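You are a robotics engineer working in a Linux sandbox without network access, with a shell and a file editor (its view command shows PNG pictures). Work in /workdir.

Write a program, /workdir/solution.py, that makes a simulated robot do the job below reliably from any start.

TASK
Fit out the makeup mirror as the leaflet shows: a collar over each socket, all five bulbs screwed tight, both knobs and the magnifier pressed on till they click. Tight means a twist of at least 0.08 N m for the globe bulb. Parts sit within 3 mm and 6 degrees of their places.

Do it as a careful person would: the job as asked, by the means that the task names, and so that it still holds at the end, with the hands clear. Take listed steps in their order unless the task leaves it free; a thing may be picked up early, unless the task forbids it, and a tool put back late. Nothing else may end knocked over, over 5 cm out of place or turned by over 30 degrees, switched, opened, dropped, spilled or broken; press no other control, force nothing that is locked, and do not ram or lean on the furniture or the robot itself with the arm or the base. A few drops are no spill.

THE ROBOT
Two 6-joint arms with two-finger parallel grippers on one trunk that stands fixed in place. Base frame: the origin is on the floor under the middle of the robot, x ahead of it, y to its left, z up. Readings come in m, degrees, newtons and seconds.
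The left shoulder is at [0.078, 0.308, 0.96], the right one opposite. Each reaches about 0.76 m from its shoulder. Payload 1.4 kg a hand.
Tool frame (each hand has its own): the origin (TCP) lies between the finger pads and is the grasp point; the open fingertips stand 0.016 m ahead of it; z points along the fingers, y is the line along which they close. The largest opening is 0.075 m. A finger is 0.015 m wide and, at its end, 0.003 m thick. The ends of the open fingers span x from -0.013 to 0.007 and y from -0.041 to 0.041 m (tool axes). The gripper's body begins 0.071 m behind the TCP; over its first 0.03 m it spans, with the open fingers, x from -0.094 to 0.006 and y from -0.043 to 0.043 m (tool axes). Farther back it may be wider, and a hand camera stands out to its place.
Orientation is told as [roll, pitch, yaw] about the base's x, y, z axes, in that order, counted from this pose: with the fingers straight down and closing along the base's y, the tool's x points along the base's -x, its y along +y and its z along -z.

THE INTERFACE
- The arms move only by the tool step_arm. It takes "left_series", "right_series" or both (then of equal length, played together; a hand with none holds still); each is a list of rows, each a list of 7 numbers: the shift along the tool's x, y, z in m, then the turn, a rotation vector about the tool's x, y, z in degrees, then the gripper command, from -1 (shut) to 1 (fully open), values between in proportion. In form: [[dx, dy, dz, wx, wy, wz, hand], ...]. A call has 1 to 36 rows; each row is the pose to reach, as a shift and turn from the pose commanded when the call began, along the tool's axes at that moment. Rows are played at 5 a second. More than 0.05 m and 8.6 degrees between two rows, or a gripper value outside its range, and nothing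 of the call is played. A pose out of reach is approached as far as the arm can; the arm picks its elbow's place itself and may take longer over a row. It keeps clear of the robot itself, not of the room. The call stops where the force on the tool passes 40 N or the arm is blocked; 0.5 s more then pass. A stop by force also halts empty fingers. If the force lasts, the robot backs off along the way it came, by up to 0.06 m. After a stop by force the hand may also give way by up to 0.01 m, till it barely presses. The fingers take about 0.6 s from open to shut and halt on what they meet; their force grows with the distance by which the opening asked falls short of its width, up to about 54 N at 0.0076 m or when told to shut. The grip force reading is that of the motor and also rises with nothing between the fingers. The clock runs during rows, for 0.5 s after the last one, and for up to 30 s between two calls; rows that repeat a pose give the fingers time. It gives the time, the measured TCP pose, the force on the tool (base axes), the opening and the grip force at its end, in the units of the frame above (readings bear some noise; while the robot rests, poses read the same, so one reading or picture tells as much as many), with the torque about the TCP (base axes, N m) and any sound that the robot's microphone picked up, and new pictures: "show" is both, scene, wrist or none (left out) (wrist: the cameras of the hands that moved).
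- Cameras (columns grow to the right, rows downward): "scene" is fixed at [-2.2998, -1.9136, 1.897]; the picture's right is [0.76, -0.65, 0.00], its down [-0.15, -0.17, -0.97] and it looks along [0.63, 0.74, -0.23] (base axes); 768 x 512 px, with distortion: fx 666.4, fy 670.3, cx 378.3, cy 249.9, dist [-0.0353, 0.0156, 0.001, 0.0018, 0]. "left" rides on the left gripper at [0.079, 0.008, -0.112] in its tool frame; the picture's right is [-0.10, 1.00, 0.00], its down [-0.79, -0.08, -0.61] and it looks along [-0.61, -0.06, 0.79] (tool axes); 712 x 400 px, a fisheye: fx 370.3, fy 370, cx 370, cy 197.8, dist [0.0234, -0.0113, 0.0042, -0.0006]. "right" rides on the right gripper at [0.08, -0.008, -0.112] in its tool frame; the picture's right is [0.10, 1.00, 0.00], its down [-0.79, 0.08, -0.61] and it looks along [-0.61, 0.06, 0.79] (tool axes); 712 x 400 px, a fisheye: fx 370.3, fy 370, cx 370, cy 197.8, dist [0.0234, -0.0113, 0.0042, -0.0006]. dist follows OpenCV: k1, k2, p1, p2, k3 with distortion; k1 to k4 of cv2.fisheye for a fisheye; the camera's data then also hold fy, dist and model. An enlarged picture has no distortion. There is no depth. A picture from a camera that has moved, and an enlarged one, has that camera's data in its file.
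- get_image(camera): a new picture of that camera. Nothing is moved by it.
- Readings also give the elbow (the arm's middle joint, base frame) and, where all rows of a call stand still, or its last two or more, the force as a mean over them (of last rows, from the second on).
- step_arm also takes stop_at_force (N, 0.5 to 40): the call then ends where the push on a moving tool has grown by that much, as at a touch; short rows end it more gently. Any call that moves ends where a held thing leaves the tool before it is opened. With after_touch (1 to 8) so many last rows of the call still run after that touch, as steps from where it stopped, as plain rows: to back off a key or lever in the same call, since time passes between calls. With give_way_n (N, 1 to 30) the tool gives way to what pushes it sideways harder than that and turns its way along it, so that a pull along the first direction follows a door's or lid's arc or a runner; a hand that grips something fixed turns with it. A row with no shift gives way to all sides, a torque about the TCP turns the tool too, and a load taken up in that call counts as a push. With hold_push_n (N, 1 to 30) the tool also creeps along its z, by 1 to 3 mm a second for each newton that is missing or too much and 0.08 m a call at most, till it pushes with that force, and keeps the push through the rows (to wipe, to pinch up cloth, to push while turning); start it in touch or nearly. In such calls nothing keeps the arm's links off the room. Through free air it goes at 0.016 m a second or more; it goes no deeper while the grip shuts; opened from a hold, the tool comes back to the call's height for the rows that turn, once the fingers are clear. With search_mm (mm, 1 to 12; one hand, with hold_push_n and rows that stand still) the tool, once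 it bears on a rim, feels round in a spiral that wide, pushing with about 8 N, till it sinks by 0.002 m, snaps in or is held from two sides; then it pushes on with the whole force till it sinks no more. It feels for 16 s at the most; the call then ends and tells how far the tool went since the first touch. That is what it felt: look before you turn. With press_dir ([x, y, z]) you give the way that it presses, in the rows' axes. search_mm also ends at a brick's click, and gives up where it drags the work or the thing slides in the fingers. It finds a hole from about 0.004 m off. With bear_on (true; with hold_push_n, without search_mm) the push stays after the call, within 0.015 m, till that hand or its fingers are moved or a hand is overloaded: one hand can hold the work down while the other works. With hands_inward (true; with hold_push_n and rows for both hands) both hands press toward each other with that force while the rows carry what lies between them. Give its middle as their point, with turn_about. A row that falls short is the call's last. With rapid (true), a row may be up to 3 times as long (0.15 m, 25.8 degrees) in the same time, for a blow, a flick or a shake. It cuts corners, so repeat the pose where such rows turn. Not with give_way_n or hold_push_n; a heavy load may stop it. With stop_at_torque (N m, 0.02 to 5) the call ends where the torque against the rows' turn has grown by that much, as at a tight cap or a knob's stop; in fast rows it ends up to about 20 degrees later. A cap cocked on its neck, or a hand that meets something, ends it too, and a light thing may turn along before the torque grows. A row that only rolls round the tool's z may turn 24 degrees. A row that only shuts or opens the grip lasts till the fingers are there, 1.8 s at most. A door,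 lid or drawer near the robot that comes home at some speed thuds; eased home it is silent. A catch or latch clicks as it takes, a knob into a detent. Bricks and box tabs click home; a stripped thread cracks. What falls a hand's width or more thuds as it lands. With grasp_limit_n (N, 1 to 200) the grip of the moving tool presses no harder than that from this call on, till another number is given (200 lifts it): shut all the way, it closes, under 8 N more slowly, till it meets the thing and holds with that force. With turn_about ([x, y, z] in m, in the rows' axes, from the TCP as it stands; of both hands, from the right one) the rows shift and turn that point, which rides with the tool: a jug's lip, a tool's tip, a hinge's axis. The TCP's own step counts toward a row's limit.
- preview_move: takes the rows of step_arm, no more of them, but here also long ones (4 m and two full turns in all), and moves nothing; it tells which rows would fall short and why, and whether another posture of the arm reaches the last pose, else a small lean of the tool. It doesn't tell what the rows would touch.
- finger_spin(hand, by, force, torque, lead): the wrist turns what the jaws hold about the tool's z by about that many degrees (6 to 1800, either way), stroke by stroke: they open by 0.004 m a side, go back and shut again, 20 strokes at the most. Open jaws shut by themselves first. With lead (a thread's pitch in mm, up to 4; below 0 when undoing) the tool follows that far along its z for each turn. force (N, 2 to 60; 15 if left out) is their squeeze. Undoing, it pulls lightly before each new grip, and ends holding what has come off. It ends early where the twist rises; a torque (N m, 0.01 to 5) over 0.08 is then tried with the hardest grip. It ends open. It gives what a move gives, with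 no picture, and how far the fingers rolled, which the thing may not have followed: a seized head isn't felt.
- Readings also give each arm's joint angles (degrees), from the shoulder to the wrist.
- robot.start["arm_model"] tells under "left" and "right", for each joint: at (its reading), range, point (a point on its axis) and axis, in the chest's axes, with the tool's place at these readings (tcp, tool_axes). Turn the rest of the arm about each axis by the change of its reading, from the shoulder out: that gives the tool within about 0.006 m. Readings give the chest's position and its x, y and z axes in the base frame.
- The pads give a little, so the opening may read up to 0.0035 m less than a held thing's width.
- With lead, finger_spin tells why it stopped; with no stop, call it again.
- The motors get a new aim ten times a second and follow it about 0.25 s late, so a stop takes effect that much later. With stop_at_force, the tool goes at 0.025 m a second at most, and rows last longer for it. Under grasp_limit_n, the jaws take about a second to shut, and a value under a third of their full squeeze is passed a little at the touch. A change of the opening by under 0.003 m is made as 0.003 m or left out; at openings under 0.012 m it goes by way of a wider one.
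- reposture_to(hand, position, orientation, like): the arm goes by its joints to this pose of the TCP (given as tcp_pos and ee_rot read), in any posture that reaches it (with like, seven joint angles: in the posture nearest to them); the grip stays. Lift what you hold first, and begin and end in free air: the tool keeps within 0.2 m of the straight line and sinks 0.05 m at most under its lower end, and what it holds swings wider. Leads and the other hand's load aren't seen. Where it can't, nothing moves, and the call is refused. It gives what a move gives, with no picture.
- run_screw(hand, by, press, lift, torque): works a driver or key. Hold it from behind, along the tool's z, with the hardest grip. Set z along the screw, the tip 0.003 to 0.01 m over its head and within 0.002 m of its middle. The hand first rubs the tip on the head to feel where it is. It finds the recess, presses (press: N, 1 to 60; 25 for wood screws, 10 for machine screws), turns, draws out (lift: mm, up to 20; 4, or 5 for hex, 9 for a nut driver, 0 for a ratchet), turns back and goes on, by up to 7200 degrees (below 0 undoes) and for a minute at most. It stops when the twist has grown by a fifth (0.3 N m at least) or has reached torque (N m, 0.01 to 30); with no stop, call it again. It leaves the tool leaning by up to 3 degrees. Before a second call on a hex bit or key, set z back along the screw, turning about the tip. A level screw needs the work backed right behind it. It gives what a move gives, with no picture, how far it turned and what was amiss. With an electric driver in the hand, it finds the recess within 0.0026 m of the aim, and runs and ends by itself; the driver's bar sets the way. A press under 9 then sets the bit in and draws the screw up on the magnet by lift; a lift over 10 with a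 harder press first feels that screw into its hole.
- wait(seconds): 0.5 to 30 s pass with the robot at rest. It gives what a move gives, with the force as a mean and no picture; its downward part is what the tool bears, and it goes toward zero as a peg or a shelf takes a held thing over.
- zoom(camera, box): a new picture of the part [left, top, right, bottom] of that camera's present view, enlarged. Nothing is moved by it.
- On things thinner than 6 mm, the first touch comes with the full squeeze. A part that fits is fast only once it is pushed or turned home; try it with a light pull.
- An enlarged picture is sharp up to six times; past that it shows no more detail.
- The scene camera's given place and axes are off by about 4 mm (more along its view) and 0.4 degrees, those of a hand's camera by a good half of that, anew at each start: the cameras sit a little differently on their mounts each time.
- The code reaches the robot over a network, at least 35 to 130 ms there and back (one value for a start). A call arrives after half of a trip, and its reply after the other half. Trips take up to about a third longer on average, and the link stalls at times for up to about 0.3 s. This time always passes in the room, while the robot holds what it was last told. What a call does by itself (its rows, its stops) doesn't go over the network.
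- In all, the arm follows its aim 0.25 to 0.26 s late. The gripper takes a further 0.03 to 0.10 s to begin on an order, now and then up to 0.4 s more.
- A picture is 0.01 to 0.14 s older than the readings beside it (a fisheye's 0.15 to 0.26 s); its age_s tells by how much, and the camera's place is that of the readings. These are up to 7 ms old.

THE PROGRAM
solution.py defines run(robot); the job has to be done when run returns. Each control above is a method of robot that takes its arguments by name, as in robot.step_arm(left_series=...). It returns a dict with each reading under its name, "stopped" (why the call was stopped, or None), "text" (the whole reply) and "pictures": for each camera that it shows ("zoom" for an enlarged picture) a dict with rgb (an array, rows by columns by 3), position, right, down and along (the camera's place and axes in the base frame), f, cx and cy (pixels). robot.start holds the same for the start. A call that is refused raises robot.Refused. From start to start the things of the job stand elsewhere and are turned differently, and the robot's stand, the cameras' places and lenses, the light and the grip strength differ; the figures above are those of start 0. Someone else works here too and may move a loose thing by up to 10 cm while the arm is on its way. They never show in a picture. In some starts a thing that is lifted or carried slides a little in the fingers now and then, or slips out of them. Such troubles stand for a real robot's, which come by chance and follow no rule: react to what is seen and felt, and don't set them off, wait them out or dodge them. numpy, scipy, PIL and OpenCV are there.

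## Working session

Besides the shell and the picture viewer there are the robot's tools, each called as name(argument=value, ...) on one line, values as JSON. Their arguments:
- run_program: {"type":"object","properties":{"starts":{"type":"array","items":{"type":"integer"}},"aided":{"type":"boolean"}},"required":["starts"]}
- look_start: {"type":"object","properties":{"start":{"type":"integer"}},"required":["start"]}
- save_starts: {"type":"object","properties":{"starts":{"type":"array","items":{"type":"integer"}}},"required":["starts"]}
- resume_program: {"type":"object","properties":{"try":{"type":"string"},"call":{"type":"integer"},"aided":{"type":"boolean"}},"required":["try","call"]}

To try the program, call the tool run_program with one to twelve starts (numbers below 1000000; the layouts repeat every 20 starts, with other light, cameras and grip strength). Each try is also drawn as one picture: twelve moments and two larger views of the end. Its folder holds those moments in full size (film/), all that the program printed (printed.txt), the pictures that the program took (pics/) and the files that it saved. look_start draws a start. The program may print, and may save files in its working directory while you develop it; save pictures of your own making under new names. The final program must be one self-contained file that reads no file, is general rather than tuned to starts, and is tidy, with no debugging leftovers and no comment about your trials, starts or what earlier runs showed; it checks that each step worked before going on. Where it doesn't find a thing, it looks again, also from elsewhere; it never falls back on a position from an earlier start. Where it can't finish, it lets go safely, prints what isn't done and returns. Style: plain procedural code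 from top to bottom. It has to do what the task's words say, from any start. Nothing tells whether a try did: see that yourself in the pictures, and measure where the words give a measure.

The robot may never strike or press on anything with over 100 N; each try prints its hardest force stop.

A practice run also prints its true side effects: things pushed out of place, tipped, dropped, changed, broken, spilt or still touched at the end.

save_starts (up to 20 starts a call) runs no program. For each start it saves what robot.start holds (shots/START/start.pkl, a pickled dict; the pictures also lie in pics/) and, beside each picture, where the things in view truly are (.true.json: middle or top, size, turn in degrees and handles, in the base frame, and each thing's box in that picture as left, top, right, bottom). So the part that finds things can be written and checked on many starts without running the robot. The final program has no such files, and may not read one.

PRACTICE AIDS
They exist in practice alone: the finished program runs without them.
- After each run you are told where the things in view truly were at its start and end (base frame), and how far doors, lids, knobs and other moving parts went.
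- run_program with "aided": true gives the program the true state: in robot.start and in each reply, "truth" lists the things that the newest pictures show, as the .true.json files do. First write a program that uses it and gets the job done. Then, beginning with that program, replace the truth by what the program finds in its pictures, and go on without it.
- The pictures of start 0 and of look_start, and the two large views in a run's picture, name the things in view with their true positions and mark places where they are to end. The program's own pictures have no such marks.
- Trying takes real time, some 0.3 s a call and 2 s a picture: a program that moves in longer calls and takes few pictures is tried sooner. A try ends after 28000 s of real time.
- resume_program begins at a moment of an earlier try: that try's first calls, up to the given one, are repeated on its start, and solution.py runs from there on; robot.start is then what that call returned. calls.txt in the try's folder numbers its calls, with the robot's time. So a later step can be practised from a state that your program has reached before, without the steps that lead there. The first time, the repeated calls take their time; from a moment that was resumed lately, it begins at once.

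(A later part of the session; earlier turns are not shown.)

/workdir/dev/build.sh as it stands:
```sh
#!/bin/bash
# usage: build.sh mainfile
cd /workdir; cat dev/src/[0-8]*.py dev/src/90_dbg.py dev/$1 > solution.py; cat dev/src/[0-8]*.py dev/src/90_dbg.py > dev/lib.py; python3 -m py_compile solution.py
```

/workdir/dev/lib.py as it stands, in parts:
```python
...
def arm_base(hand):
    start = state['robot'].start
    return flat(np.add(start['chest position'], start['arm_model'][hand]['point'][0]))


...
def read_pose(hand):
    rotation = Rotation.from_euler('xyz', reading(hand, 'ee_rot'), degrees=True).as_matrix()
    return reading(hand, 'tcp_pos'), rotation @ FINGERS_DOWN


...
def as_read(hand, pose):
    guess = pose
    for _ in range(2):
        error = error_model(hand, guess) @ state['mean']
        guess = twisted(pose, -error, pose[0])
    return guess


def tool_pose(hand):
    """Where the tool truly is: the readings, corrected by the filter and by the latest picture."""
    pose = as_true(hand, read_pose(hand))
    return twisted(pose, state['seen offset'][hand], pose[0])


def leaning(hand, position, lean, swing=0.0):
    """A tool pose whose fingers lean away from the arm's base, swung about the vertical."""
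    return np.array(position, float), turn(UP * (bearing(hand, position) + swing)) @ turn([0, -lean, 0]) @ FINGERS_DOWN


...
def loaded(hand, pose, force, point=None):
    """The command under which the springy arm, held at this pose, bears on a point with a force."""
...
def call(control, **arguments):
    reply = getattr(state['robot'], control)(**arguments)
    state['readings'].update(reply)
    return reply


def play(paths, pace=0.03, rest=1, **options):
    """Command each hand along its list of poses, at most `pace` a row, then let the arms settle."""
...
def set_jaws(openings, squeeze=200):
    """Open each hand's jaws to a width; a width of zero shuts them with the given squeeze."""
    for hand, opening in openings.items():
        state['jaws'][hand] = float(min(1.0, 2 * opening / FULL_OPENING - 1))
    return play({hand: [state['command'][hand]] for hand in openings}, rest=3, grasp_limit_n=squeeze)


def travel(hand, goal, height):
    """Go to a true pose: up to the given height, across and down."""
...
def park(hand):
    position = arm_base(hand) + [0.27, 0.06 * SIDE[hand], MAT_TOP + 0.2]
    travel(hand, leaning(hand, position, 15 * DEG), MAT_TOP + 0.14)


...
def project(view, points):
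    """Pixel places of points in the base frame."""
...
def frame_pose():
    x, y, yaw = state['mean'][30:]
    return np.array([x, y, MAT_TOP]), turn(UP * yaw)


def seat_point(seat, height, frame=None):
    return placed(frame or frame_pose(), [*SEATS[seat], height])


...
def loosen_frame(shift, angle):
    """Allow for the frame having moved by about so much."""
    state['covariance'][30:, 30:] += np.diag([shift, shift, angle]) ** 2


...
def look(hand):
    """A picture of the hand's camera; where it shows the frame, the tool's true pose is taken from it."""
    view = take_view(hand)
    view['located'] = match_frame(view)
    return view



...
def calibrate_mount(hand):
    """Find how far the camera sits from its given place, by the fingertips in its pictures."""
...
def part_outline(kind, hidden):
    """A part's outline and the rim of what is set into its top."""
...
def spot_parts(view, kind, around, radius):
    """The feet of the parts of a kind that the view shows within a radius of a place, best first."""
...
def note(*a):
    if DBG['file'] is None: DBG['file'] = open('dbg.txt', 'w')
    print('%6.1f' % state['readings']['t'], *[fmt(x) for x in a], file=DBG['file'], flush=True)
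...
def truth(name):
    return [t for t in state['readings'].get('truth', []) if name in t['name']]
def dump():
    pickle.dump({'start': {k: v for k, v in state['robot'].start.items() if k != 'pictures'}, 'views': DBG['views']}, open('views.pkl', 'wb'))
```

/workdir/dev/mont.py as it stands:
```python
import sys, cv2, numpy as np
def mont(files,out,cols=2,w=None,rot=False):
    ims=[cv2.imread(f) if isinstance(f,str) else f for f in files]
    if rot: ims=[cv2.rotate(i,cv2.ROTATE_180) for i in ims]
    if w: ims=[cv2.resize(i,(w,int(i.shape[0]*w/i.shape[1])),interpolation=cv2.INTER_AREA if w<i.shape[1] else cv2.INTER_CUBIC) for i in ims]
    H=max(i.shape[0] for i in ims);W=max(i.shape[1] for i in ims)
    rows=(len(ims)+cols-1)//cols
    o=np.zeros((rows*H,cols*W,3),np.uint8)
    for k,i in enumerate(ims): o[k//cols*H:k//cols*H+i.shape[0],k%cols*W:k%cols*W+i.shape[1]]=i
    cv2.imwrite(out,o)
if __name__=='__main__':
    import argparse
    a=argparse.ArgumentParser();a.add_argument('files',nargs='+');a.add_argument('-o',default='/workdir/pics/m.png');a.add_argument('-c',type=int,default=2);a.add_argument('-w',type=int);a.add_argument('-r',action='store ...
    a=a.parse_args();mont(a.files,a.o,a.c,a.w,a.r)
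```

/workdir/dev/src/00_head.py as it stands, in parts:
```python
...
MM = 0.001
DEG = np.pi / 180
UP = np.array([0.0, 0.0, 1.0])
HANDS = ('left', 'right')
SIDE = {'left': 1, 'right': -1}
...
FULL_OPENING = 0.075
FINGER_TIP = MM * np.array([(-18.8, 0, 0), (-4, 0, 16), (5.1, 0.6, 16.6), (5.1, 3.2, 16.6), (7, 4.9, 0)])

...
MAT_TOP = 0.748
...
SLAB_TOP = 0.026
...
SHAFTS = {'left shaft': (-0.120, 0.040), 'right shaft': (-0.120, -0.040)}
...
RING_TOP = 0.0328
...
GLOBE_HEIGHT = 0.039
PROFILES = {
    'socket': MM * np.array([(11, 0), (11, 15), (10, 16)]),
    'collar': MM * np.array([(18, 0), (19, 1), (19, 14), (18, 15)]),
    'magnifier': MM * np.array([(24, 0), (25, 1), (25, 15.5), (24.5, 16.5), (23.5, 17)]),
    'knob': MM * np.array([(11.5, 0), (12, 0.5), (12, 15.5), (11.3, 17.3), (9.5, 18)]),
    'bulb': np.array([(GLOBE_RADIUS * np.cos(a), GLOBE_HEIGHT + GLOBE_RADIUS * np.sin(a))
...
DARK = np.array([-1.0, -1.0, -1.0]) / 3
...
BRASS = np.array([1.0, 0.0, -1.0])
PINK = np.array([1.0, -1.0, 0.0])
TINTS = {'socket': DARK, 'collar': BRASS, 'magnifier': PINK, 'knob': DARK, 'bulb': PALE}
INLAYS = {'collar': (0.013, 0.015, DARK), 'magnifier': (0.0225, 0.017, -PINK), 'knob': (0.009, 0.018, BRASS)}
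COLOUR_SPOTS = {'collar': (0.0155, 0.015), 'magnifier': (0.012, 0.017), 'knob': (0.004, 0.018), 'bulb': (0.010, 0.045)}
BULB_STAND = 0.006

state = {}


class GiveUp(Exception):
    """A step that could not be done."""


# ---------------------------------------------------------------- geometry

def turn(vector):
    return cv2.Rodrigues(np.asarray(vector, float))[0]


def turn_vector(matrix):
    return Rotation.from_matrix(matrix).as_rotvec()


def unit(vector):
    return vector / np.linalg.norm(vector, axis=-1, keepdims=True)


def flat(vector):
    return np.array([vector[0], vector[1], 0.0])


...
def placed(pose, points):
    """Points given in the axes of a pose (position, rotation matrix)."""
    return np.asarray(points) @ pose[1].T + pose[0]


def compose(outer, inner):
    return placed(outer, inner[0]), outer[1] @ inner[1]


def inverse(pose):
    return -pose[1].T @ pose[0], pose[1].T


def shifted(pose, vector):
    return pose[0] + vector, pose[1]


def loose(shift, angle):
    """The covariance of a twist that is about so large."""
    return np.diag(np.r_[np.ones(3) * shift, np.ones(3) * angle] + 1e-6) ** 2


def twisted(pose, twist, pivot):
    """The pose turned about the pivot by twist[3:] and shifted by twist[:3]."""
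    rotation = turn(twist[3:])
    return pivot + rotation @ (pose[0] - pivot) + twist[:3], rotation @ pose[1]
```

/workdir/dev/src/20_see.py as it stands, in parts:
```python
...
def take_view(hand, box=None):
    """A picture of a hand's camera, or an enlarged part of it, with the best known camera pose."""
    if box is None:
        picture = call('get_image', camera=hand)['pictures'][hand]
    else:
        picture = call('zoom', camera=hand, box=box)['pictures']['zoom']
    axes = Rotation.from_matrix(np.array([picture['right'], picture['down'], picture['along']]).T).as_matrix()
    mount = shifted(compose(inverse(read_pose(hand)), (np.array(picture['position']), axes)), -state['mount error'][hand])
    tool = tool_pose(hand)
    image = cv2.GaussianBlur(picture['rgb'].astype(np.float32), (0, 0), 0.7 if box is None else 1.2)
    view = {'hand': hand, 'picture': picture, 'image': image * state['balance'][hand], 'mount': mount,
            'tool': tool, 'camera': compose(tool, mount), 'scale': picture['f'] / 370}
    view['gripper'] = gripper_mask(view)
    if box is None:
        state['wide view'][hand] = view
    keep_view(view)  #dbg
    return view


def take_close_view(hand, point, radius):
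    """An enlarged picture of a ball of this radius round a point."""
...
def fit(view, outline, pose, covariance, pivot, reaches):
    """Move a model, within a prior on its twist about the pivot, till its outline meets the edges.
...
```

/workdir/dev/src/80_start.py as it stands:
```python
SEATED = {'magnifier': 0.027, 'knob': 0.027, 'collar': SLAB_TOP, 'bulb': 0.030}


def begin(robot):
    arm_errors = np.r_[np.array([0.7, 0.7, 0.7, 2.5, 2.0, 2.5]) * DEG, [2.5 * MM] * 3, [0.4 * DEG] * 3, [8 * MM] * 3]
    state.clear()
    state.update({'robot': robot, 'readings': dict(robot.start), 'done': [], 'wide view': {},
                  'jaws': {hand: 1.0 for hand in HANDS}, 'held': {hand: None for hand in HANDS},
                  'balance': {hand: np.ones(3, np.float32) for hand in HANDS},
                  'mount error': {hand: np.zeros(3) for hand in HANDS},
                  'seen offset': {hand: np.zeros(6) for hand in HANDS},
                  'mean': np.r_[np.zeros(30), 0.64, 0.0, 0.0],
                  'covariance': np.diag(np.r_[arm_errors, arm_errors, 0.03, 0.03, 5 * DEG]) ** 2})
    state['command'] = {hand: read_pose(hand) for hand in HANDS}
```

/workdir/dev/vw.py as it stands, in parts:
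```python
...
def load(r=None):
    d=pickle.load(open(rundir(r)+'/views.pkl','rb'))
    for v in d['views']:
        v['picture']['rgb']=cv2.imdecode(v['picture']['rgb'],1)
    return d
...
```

```bash
cd /workdir; cat > dev/t12.py <<'E'
import pickle,sys,time,os
sys.path.insert(0,'/workdir/dev'); os.chdir('/tmp')
from lib import *
def cam(p): return {'picture':p,'camera':(np.array(p['position']),np.array([p['right'],p['down'],p['along']]).T)}
for run in ('008_start3','008_start4'):
  L=pickle.load(open(f'/workdir/runs/{run}/log.pkl','rb'))
  for a,b in zip(L,L[1:]):
    if 'model' in b['pic']: continue
    w,z=a['pic'],b['pic']; W,Z=cam(w),cam(z)
    u,v=np.meshgrid(np.arange(712),np.arange(712))
    rays=np.stack([(u-z['cx'])/z['f'],(v-z['cy'])/z.get('fy',z['f']),np.ones(u.shape)],2)@Z['camera'][1].T
    px=project(W,Z['camera'][0]+rays).astype(np.float32)
    g=cv2.remap(w['rgb'].mean(2).astype(np.float32),px[...,0],px[...,1],cv2.INTER_CUBIC)
    h=cv2.GaussianBlur(z['rgb'].mean(2).astype(np.float32),(0,0),2.5)
    M=np.eye(2,3,dtype=np.float32); cc,M=cv2.findTransformECC(h,g,M,cv2.MOTION_AFFINE,(3,60,1e-6),None,5)
    s=z['f']/w['f']; c=np.array([356,356,1.])
    print(b['hand'],z['cx'],z['cy'],'%.2f'%s,'shift in wide px',((M@c-c[:2])/s).round(2),'scale',(np.diag(M)-1).round(4),'%.3f'%cc,px[356,356], np.abs(np.array(w['position'])-z['position']).max(), z['along'])
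E
python3 dev/t12.py
```

```text
left 355.9 549.2 2.38 shift in wide px [1.02 3.68] scale [ 0.0027 -0.052 ] 0.946 [370.0557 117.9269] 0.0 [ 0.7925 -0.4022 -0.4585]
left 355.9 549.2 2.38 shift in wide px [0.03 2.74] scale [ 0.0033 -0.0479] 0.907 [370.0567 117.8816] 9.999999999998899e-05 [ 0.8321 -0.4084 -0.3753]
left 355.9 549.2 2.38 shift in wide px [-5.53  2.73] scale [ 0.0013 -0.0387] 0.946 [370.0727 117.9363] 0.0 [ 0.7826 -0.3149 -0.537 ]
left 355.9 704.3 3.15 shift in wide px [-0.74  0.53] scale [-0.0017 -0.0392] 0.977 [370.034   90.2069] 0.0 [ 0.8921 -0.0622 -0.4475]
left 355.9 704.3 3.15 shift in wide px [-3.67  0.86] scale [-0.0054 -0.033 ] 0.945 [370.0272  90.1872] 0.00010000000000001674 [ 0.8488 -0.2759 -0.4509]
right 355.9 549.2 2.38 shift in wide px [-1.59  2.6 ] scale [ 0.0045 -0.0572] 0.931 [370.0279 117.8983] 0.0 [ 0.7893  0.4029 -0.4634]
right 355.9 549.2 2.38 shift in wide px [-0.96  0.67] scale [ 0.0019 -0.0223] 0.920 [370.0521 117.8729] 9.999999999998899e-05 [ 0.8312  0.4066 -0.3794]
right 355.9 549.2 2.38 shift in wide px [5.99 2.49] scale [-0.0006 -0.0409] 0.933 [370.0002 117.8992] 0.0 [ 0.7815  0.316  -0.538 ]
right 355.9 704.3 3.15 shift in wide px [-0.77  0.49] scale [-0.0006 -0.0299] 0.980 [370.0365  90.2162] 9.999999999998899e-05 [ 0.8807  0.1399 -0.4526]
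right 355.9 704.3 3.15 shift in wide px [-0.44  0.01] scale [-0.0036 -0.033 ] 0.966 [369.9784  90.2706] 0.0001000000000000445 [ 0.8817 -0.1402 -0.4505]
right 355.9 704.3 3.15 shift in wide px [-2.44  0.4 ] scale [ 0.0008 -0.0278] 0.937 [370.0054  90.2551] 0.0 [ 0.8781 -0.1584 -0.4515]
left 355.9 549.2 2.38 shift in wide px [0.63 3.23] scale [ 0.0039 -0.0397] 0.959 [370.0044 117.9227] 0.0 [ 0.7912 -0.4061 -0.4574]
left 355.9 549.2 2.38 shift in wide px [0.75 3.22] scale [ 0.0033 -0.0465] 0.918 [370.0631 117.864 ] 0.0 [ 0.8351 -0.4065 -0.3706]
left 355.9 549.2 2.38 shift in wide px [-8.82  4.16] scale [ 0.0114 -0.0405] 0.931 [369.9904 117.8177] 9.999999999998899e-05 [ 0.7798 -0.3164 -0.5401]
left 355.9 704.3 3.15 shift in wide px [-0.79  0.48] scale [ 0.0057 -0.0315] 0.965 [370.0277  90.2446] 0.0 [ 0.8917 -0.0636 -0.4482]
left 355.9 704.3 3.15 shift in wide px [-5.46  1.24] scale [ 0.0056 -0.0316] 0.966 [370.0295  90.2315] 0.0 [ 0.8489 -0.2771 -0.4499]
right 355.9 549.2 2.38 shift in wide px [-0.26  2.64] scale [ 0.0014 -0.0524] 0.926 [370.0231 117.8932] 0.0 [ 0.7934  0.4032 -0.4559]
right 355.9 549.2 2.38 shift in wide px [-0.55  0.46] scale [ 0.0011 -0.0173] 0.905 [370.0465 117.8987] 0.0 [ 0.8273  0.4038 -0.3905]
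right 355.9 549.2 2.38 shift in wide px [8.19 3.51] scale [-0.0004 -0.0502] 0.948 [370.0095 117.9406] 0.0 [ 0.7757  0.3109 -0.5493]
right 355.9 704.3 3.15 shift in wide px [-0.86  0.44] scale [-0.0012 -0.0294] 0.982 [370.02    90.2612] 0.0 [ 0.8803  0.1417 -0.4526]
right 355.9 704.3 3.15 shift in wide px [-0.69 -0.16] scale [-0.0008 -0.0301] 0.970 [370.0253  90.2623] 0.0 [ 0.8807 -0.139  -0.453 ]
right 355.9 704.3 3.15 shift in wide px [-0.96 -0.09] scale [ 0.0006 -0.0134] 0.945 [370.0713  90.2405] 0.0 [ 0.8859 -0.1642 -0.4338]
```

```bash
cd /workdir; cat > dev/t12.py <<'E'
import pickle,sys,time,os
sys.path.insert(0,'/workdir/dev'); os.chdir('/tmp')
from lib import *
from vw import load
def cam(p): return {'picture':p,'camera':(np.array(p['position']),np.array([p['right'],p['down'],p['along']]).T)}
def cmp(w,z,save=None):
    W,Z=cam(w),cam(z)
    u,v=np.meshgrid(np.arange(712),np.arange(712))
    rays=np.stack([(u-z['cx'])/z['f'],(v-z['cy'])/z.get('fy',z['f']),np.ones(u.shape)],2)@Z['camera'][1].T
    px=project(W,Z['camera'][0]+rays).astype(np.float32)
    g=cv2.remap(w['rgb'].mean(2).astype(np.float32),px[...,0],px[...,1],cv2.INTER_CUBIC)
    h=cv2.GaussianBlur(z['rgb'].mean(2).astype(np.float32),(0,0),2.5)
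    M=np.eye(2,3,dtype=np.float32); cc,M=cv2.findTransformECC(h,g,M,cv2.MOTION_AFFINE,(3,60,1e-6),(px[...,1]>3).astype(np.uint8),5)
    s=z['f']/w['f']; c=np.array([356,356,1.])
    print(z['cx'],z['cy'],'%.2f'%s,'shift in wide px',((M@c-c[:2])/s).round(2),'scale',(np.diag(M)-1).round(4),'%.3f'%cc,px[356,356],px[0,356])
    if save: cv2.imwrite(save,np.dstack([g,h,h]).astype(np.uint8))
L=load('012')['views']
print({k:v for k,v in L[1]['picture'].items() if k!='rgb'}); print({k:v for k,v in L[0]['picture'].items() if k!='rgb'})
for a,b in zip(L[::2],L[1::2]): cmp(a['picture'],b['picture'])
L=pickle.load(open(f'/workdir/runs/008_start3/log.pkl','rb'))
for i in (3,7,14,16,32): cmp(L[i]['pic'],L[i+1]['pic'],'/workdir/pics/m.png' if i==7 else None)
E
python3 dev/t12.py
```

```text
{'position': array([0.3018, 0.2741, 1.0017]), 'right': array([0.2312, 0.972 , 0.0402]), 'down': array([ 0.4397, -0.1414,  0.887 ]), 'along': array([ 0.8679, -0.1873, -0.4601]), 'f': 895.8, 'cx': 357.3, 'cy': 398.5, 'age_s': 0.198}
{'position': array([0.3018, 0.2741, 1.0017]), 'right': array([0.2312, 0.972 , 0.0402]), 'down': array([ 0.4397, -0.1413,  0.887 ]), 'along': array([ 0.8679, -0.1873, -0.4601]), 'f': 370.3, 'cx': 370.0, 'cy': 197.8, 'fy': 370.0, 'dist': array([ 0.0234, -0.0113,  0.0042, -0.0006]), 'model': 'fisheye', 'age_s': 0.208}
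357.3 398.5 2.42 shift in wide px [-0.7  -0.56] scale [ 0.0004 -0.0004] 0.993 [369.5048 180.2469] [369.5493  42.3294]
357.3 395.6 2.40 shift in wide px [-0.64 -0.64] scale [ 0.0001 -0.0001] 0.994 [369.4435 181.3545] [369.4895  42.4123]
355.9 398.3 2.41 shift in wide px [-0.7 -0.6] scale [-0.0003 -0.0005] 0.993 [370.0372 180.2404] [370.0339  41.8586]
355.9 398.3 2.41 shift in wide px [-0.66 -0.62] scale [-0.0001 -0.0004] 0.990 [370.0333 180.2717] [370.038   41.8822]
358.6 408.1 2.38 shift in wide px [-0.79 -0.54] scale [ 0.0014 -0.0003] 0.993 [368.9117 175.9916] [368.9631  36.8864]
355.9 406.7 2.38 shift in wide px [-0.79 -0.5 ] scale [ 0.0001 -0.0009] 0.994 [370.0435 176.5673] [370.0505  37.3437]
355.9 408.1 2.38 shift in wide px [-0.78 -0.52] scale [-0.0002 -0.0012] 0.995 [370.036 175.98 ] [370.0468  36.8575]
355.9 408.1 2.38 shift in wide px [-0.72 -0.56] scale [-0.0011 -0.0016] 0.993 [370.0199 175.9835] [370.0264  36.8384]
475.9 273.2 6.28 shift in wide px [-1.49 -0.38] scale [-0.0028 -0.004 ] 0.991 [350.9606 210.9683] [351.0347 154.5917]
355.9 549.2 2.38 shift in wide px [-0.48 -0.43] scale [0.0012 0.0004] 0.968 [370.0557 117.9269] [370.05    -9.6356]
355.9 549.2 2.38 shift in wide px [-0.5  -0.76] scale [0.001  0.0017] 0.987 [370.0727 117.9363] [370.0713  -9.6123]
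355.9 704.3 3.15 shift in wide px [-0.82 -0.52] scale [0.0016 0.0005] 0.992 [370.034   90.2069] [370.0272  -4.4087]
355.9 704.3 3.15 shift in wide px [-0.69 -0.47] scale [-0.0005 -0.0034] 0.982 [370.0272  90.1872] [370.0208  -4.4348]
355.9 704.3 3.15 shift in wide px [-0.71 -0.58] scale [0.0003 0.0005] 0.992 [370.0365  90.2162] [370.0226  -4.3959]
```

```bash
cd /workdir; python3 - <<'E'
p='/workdir/dev/src/20_see.py'; s=open(p).read()
s=s.replace("""        picture = call('get_image', camera=hand)['pictures'][hand]
""","""        picture = call('get_image', camera=hand)['pictures'][hand]
        picture = dict(picture, cx=picture['cx'] + FISHEYE_SHIFT[0], cy=picture['cy'] + FISHEYE_SHIFT[1])
""")
open(p,'w').write(s)
p='/workdir/dev/src/00_head.py'; s=open(p).read()
s=s.replace("FINGER_TIP =","FISHEYE_SHIFT = (-0.7, -0.55)  # pixels by which a whole picture is out of register with an enlarged one\nFINGER_TIP =")
s=s.replace("[(18, 0), (19, 1), (19, 14), (18, 15)]","[(18.6, 0), (19, 0.4), (19, 14), (18.1, 14.9)]")
s=s.replace("[(24, 0), (25, 1), (25, 15.5), (24.5, 16.5), (23.5, 17)]","[(24.1, 0), (25, 0.9), (25, 15.9), (24.75, 16.5), (24.2, 16.7)]")
s=s.replace("[(11.5, 0), (12, 0.5), (12, 15.5), (11.3, 17.3), (9.5, 18)]","[(12, 0), (12, 15.9), (11.35, 17.4), (9.8, 18.1)]")
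s=s.replace("'collar': (0.013, 0.015, DARK), 'magnifier': (0.0225, 0.017, -PINK), 'knob': (0.009, 0.018, BRASS)","'collar': (0.0127, 0.0149, DARK), 'magnifier': (0.022, 0.0172, -PINK), 'knob': (0.009, 0.018, BRASS)")
s=s.replace("BULB_STAND = 0.006\n","""BULB_STAND = 0.006

# How each part is handled: its hand, the fingers' lean, their squeeze, and a point of the tool that
# is put on the part's axis at some height above the foot.
HAND_FOR = {'magnifier': 'left', 'knob': 'right', 'collar': 'left', 'bulb': 'right'}
LEAN = {'magnifier': 25 * DEG, 'knob': 20 * DEG, 'collar': 30 * DEG, 'bulb': 30 * DEG}
SQUEEZE = {'magnifier': 40, 'knob': 40, 'collar': 25, 'bulb': 25}
TIP = MM * np.array([0.5, 0.0, 12.0])
GRIP = {'magnifier': (TIP, 0.0135), 'knob': (TIP, 0.011), 'collar': (TIP, 0.0095),
        'bulb': (MM * np.array([-3.0, 0.0, 3.0]), GLOBE_HEIGHT)}
""")
open(p,'w').write(s)
E
cat > dev/src/50_handle.py <<'E'

# ---------------------------------------------------------------- handling the parts

def width_of(kind):
    return 2 * PROFILES[kind][:, 0].max()


def height_of(kind):
    return PROFILES[kind][:, 1].max()


def twist_between(start, goal):
    return np.r_[goal[0] - start[0], turn_vector(goal[1] @ start[1].T)]


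def grip_pose(hand, kind, foot, swing=0.0):
    """The tool's pose for gripping an upright part."""
    point, height = GRIP[kind]
    position, axes = leaning(hand, foot + UP * height, LEAN[kind], swing)
    return position - axes @ point, axes


def run_in(hand, command, rise):
    """Come down to a command always from the same side, so that the joints' friction acts alike."""
    outward = unit(flat(command[0]) - arm_base(hand))
    aside = 0.008 * (np.cross(UP, outward) - outward)
    top = shifted(command, UP * (rise + 0.006))
    state['seen offset'][hand] = np.zeros(6)
    return play({hand: [shifted(top, UP * 0.004), twisted(top, np.r_[aside + UP * 0.008, 0, 0, 0], top[0]), top, command]}, pace=0.008, rest=3)


def steer(hand, find_goal, rise, tolerance, tries=5):
    """Correct the command till the pictures show the tool at its goal; returns the last miss."""
    for attempt in range(tries):
        view = look(hand)
        goal = find_goal(view)
        if goal is None:
            return None
        miss = twist_between(view['tool'], goal)
        note('miss', miss[:3] / MM, miss[3:] / DEG)  #dbg
        if attempt == tries - 1 or (np.linalg.norm(miss[:2]) < tolerance and abs(miss[2]) < 1.5 * MM
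                                    and np.linalg.norm(miss[3:5]) < 1.2 * DEG):
            return miss
        run_in(hand, twisted(state['command'][hand], miss, state['command'][hand][0]), rise)


def refind(view, kind, foot, radius):
    found = spot_parts(view, kind, foot, radius)
    return min(found, key=lambda place: np.linalg.norm(place - foot)) if found else None


def measure_held(hand):
    """Fit the held part in a picture and in an enlarged one; False if it isn't seen in the fingers."""
    held = state['held'][hand]
    kind = held['kind']
    for close, spread, reaches in ((False, loose(2.5 * MM, 4 * DEG), (8, 5, 3, 2)), (True, loose(1.5 * MM, 3 * DEG), (10, 6, 4, 3))):
        middle = placed(compose(tool_pose(hand), held['pose']), UP * height_of(kind) / 2)
        view = take_close_view(hand, middle, 0.6 * max(width_of(kind), height_of(kind)) + 0.008) if close else take_view(hand)
        result = fit(view, part_outline(kind, None), compose(view['tool'], held['pose']), spread, middle, reaches)
        note('held', kind, result['matched'], result['shown'], 'twist', result['twist'][:3] / MM, result['twist'][3:] / DEG, 'sd', np.sqrt(np.diag(result['covariance']))[:3] / MM)  #dbg
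        if result['matched'] < 0.4 * result['shown']:
            return False
        held['pose'] = compose(inverse(view['tool']), result['pose'])
    return True


def pick(kind, foot):
    """Take up the part that was seen at this place."""
    hand = HAND_FOR[kind]
    above = UP * (height_of(kind) - GRIP[kind][1] + 0.022)
    set_jaws({hand: width_of(kind) + 0.014})
    travel(hand, shifted(grip_pose(hand, kind, foot), above + UP * 0.02), MAT_TOP + 0.15)
    seen = {'foot': foot}

    def goal(view, lift):
        seen['foot'] = refind(view, kind, seen['foot'], 0.015)
        return None if seen['foot'] is None else shifted(grip_pose(hand, kind, seen['foot']), lift)

    run_in(hand, shifted(state['command'][hand], -UP * 0.024), 0.005)
    if steer(hand, lambda view: goal(view, above), 0.005, 2 * MM, 3) is None:
        return False
    play({hand: [shifted(state['command'][hand], -above)]}, pace=0.008, rest=3)
    view = look(hand)
    result = fit(view, part_outline(kind, None), (seen['foot'], np.eye(3)), loose([3 * MM, 3 * MM, 1.5 * MM], 0.3 * DEG), seen['foot'], (8, 5, 3, 2))
    miss = twist_between(view['tool'], grip_pose(hand, kind, result['pose'][0]))
    note('at grip', result['matched'], result['shown'], miss[:3] / MM, miss[3:] / DEG)  #dbg
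    set_jaws({hand: 0.0}, SQUEEZE[kind])
    pose = compose(inverse(view['tool']), result['pose'])
    middle = placed(pose, UP * GRIP[kind][1])
    state['held'][hand] = {'kind': kind, 'pose': shifted(pose, middle * [0, -1, 0])}
    play({hand: [shifted(state['command'][hand], UP * 0.06)]}, pace=0.008, rest=3)
    return measure_held(hand)


def carry_pose(hand, foot, swing=0.0):
    """The tool's pose at which the held part stands upright on this point."""
    held = state['held'][hand]
    axes = leaning(hand, foot, LEAN[held['kind']], swing)[1]
    axes = turn(np.cross(axes @ held['pose'][1][:, 2], UP)) @ axes
    return foot - axes @ held['pose'][0], axes


def held_foot(hand):
    """The held part's foot in the frame's axes."""
    return placed(inverse(frame_pose()), placed(tool_pose(hand), state['held'][hand]['pose'][0]))


def hover_over(hand, seat, height):
    travel(hand, carry_pose(hand, seat_point(seat, height + 0.025)), MAT_TOP + 0.15)
    look(hand)
    measure_held(hand)
    run_in(hand, as_read(hand, carry_pose(hand, seat_point(seat, height))), 0.005)
    return steer(hand, lambda view: carry_pose(hand, seat_point(seat, height)), 0.005, 0.5 * MM)


def drag_frame(target):
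    handles = {'left': 'near left', 'right': 'near right'}
    for hand, seat in handles.items():
        collared = ('collar', seat) in state['done']
        set_jaws({hand: 0.052 if collared else 0.04})

        def goal(view, lift=0.0):
            position, axes = leaning(hand, seat_point(seat, SLAB_TOP + 0.0095 + lift), 30 * DEG)
            return position - axes @ TIP, axes

        travel(hand, goal(None, 0.03), MAT_TOP + 0.15)
        miss = twist_between(look(hand)['tool'], goal(None))
        play({hand: [twisted(state['command'][hand], miss, state['command'][hand][0])]}, pace=0.008)
    set_jaws({hand: 0.0 for hand in HANDS}, 40)
    for _ in range(3):
        way = flat(target) - flat(frame_pose()[0])
        if np.linalg.norm(way) < 0.003:
            break
        force = 3.5 * unit(way) - UP
        start = {hand: read_pose(hand) for hand in HANDS}
        play({hand: [loaded(hand, shifted(start[hand], way * share), force, placed(start[hand], TIP) + way * share) for share in (0.0, 0.5, 1.0)]
              for hand in HANDS}, pace=0.008)
        moved = np.mean([read_pose(hand)[0] - start[hand][0] for hand in HANDS], 0)
        play({hand: [read_pose(hand)] for hand in HANDS})
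        state['mean'][30:32] += moved[:2]
        loosen_frame(4 * MM, 2 * DEG)
        look('left')
    set_jaws({hand: 0.052 for hand in HANDS})
    play({hand: [shifted(state['command'][hand], UP * 0.06)] for hand in HANDS})
    loosen_frame(MM, 0.5 * DEG)
    for hand in HANDS:
        look(hand)


def survey():
    for hand in HANDS:
        for k, (position, lean, swing) in enumerate((([0.42, 0.10, 0.93], 20, 0), ([0.48, 0.05, 0.87], 20, -35), ([0.46, 0.08, 0.87], 15, 35), ([0.46, 0.26, 0.90], 15, 0))):
            travel(hand, leaning(hand, np.array(position) * [1, SIDE[hand], 1], lean * DEG, swing * DEG * SIDE[hand]), 0.87)
            if k == 0:
                calibrate_mount(hand)
            view = look(hand)
        for kind in HAND_FOR:
            if HAND_FOR[kind] == hand:
                state['parts'][kind] = spot_parts(view, kind, np.array([0.52, 0.27 * SIDE[hand], 0]), 0.2)
        park(hand)

E
sed -i "s/'done': \[\], /'done': [], 'parts': {}, /" dev/src/80_start.py
cat > dev/m_e1.py <<'E'
def tr(name):
    return [(t['centre'], t['tilt'], t['yaw']) for t in truth(name)]
def press(hand, depth, forces):
    base = read_pose(hand)
    start = state['command'][hand]
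    play({hand: [shifted(start, -UP * depth)]}, pace=0.003, rest=3)
    look(hand); note('foot', held_foot(hand) / MM)
    for f in forces:
        pose = read_pose(hand)
        point = placed(pose, state['held'][hand]['pose'][0])
        play({hand: [loaded(hand, pose, -UP * f, point)]}, pace=0.005, rest=2)
        note('force', f, 'foot', held_foot(hand) / MM)
    play({hand: [read_pose(hand)]}, rest=2)
    look(hand); measure_held(hand); note('foot', held_foot(hand) / MM)
def let_go(hand):
    set_jaws({hand: width_of(state['held'][hand]['kind']) + 0.014})
    state['held'][hand] = None
    play({hand: [shifted(state['command'][hand], UP * 0.04)]}, pace=0.008)
def run(robot):
    begin(robot)
    try:
        survey()
        note(state['parts'])
        drag_frame(np.array([0.565, frame_pose()[0][1], 0]))
        park('right')
        note('pick', pick('magnifier', state['parts']['magnifier'][0]))
        hover_over('left', 'ring', RING_TOP + 0.003)
        note('foot', held_foot('left') / MM, tr('magn'), tr('frame'))
        press('left', 0.008, (4, 8, 12, 16, 20, 25, 30))
        let_go('left'); look('left'); take_close_view('left', seat_point('ring', 0.035), 0.04); note(tr('magn'), tr('frame'))
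        state['done'].append(('magnifier', 'ring'))
        park('left')
        for seat, foot in zip(SHAFTS, sorted(state['parts']['knob'], key=lambda f: f[0])):
            note('pick', pick('knob', foot))
            hover_over('right', seat, 0.038 + 0.003)
            note('foot', held_foot('right') / MM, tr('knob'), tr('frame'))
            press('right', 0.012, (4, 8, 12, 16, 20, 25, 30))
            let_go('right'); look('right'); take_close_view('right', seat_point(seat, 0.035), 0.03); note(tr('knob'), tr('frame'))
            state['done'].append(('knob', seat))
        park('right')
    except Exception:
        note(traceback.format_exc())
    dump()
E
dev/build.sh m_e1.py
```

```text
(no output)
```

run_program(starts=[1], aided=true)

```text
start 1: the program ran to its end; ended at 223 s after 177 calls; force stops 0; side effects: none; picture: runs/013_start1/film.png
truly, at the start (base frame, m): makeup mirror frame middle [0.64, -0.01, 0.769], turned -90.0 degrees; bulb collar middle [0.475, 0.17, 0.755], turned -90.0 degrees; bulb collar middle [0.475, 0.24, 0.755], turned -90.0 degrees; bulb collar middle [0.545, 0.24, 0.755], turned -90.0 degrees; bulb collar middle [0.475, 0.31, 0.755], turned -90.0 degrees; bulb collar middle [0.545, 0.17, 0.755], turned -90.0 degrees; globe bulb middle [0.478, -0.196, 0.784], turned -90.0 degrees; globe bulb middle [0.478, -0.26, 0.784], turned -90.0 degrees; globe bulb middle [0.478, -0.324, 0.784], turned -90.0 degrees; globe bulb middle [0.542, -0.228, 0.784], turned -90.0 degrees; globe bulb middle [0.542, -0.292, 0.784], turned -90.0 degrees; dimmer knob middle [0.475, -0.395, 0.757], turned -90.0 degrees; dimmer knob middle [0.535, -0.395, 0.757], turned -90.0 degrees; round magnifier middle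 [0.55, 0.32, 0.757], turned -90.0 degrees; bulb holder middle [0.51, -0.26, 0.758], turned -90.0 degrees
truly, at the end (base frame, m): makeup mirror frame middle [0.561, -0.01, 0.769], turned -90.0 degrees; bulb collar middle [0.475, 0.17, 0.755], turned -90.0 degrees; bulb collar middle [0.475, 0.24, 0.755], turned -90.0 degrees; bulb collar middle [0.545, 0.24, 0.755], turned -90.0 degrees; bulb collar middle [0.475, 0.31, 0.755], turned -90.0 degrees; bulb collar middle [0.545, 0.17, 0.755], turned -90.0 degrees; globe bulb middle [0.478, -0.196, 0.784], turned -90.0 degrees; globe bulb middle [0.478, -0.26, 0.784], turned -90.0 degrees; globe bulb middle [0.478, -0.324, 0.784], turned -90.0 degrees; globe bulb middle [0.542, -0.228, 0.784], turned -90.0 degrees; globe bulb middle [0.542, -0.292, 0.784], turned -90.0 degrees; dimmer knob middle [0.452, -0.119, 0.783], turned -54.0 degrees; dimmer knob middle [0.452, -0.116, 0.802], turned -58.0 degrees; round magnifier middle [0.509, -0.04, 0.784], turned -129.0 degrees; blue felt board middle [0.615, -0.01, 0.744], turned -90.0 degrees; bulb holder middle [0.51, -0.26, 0.758], turned -90.0 degrees
```

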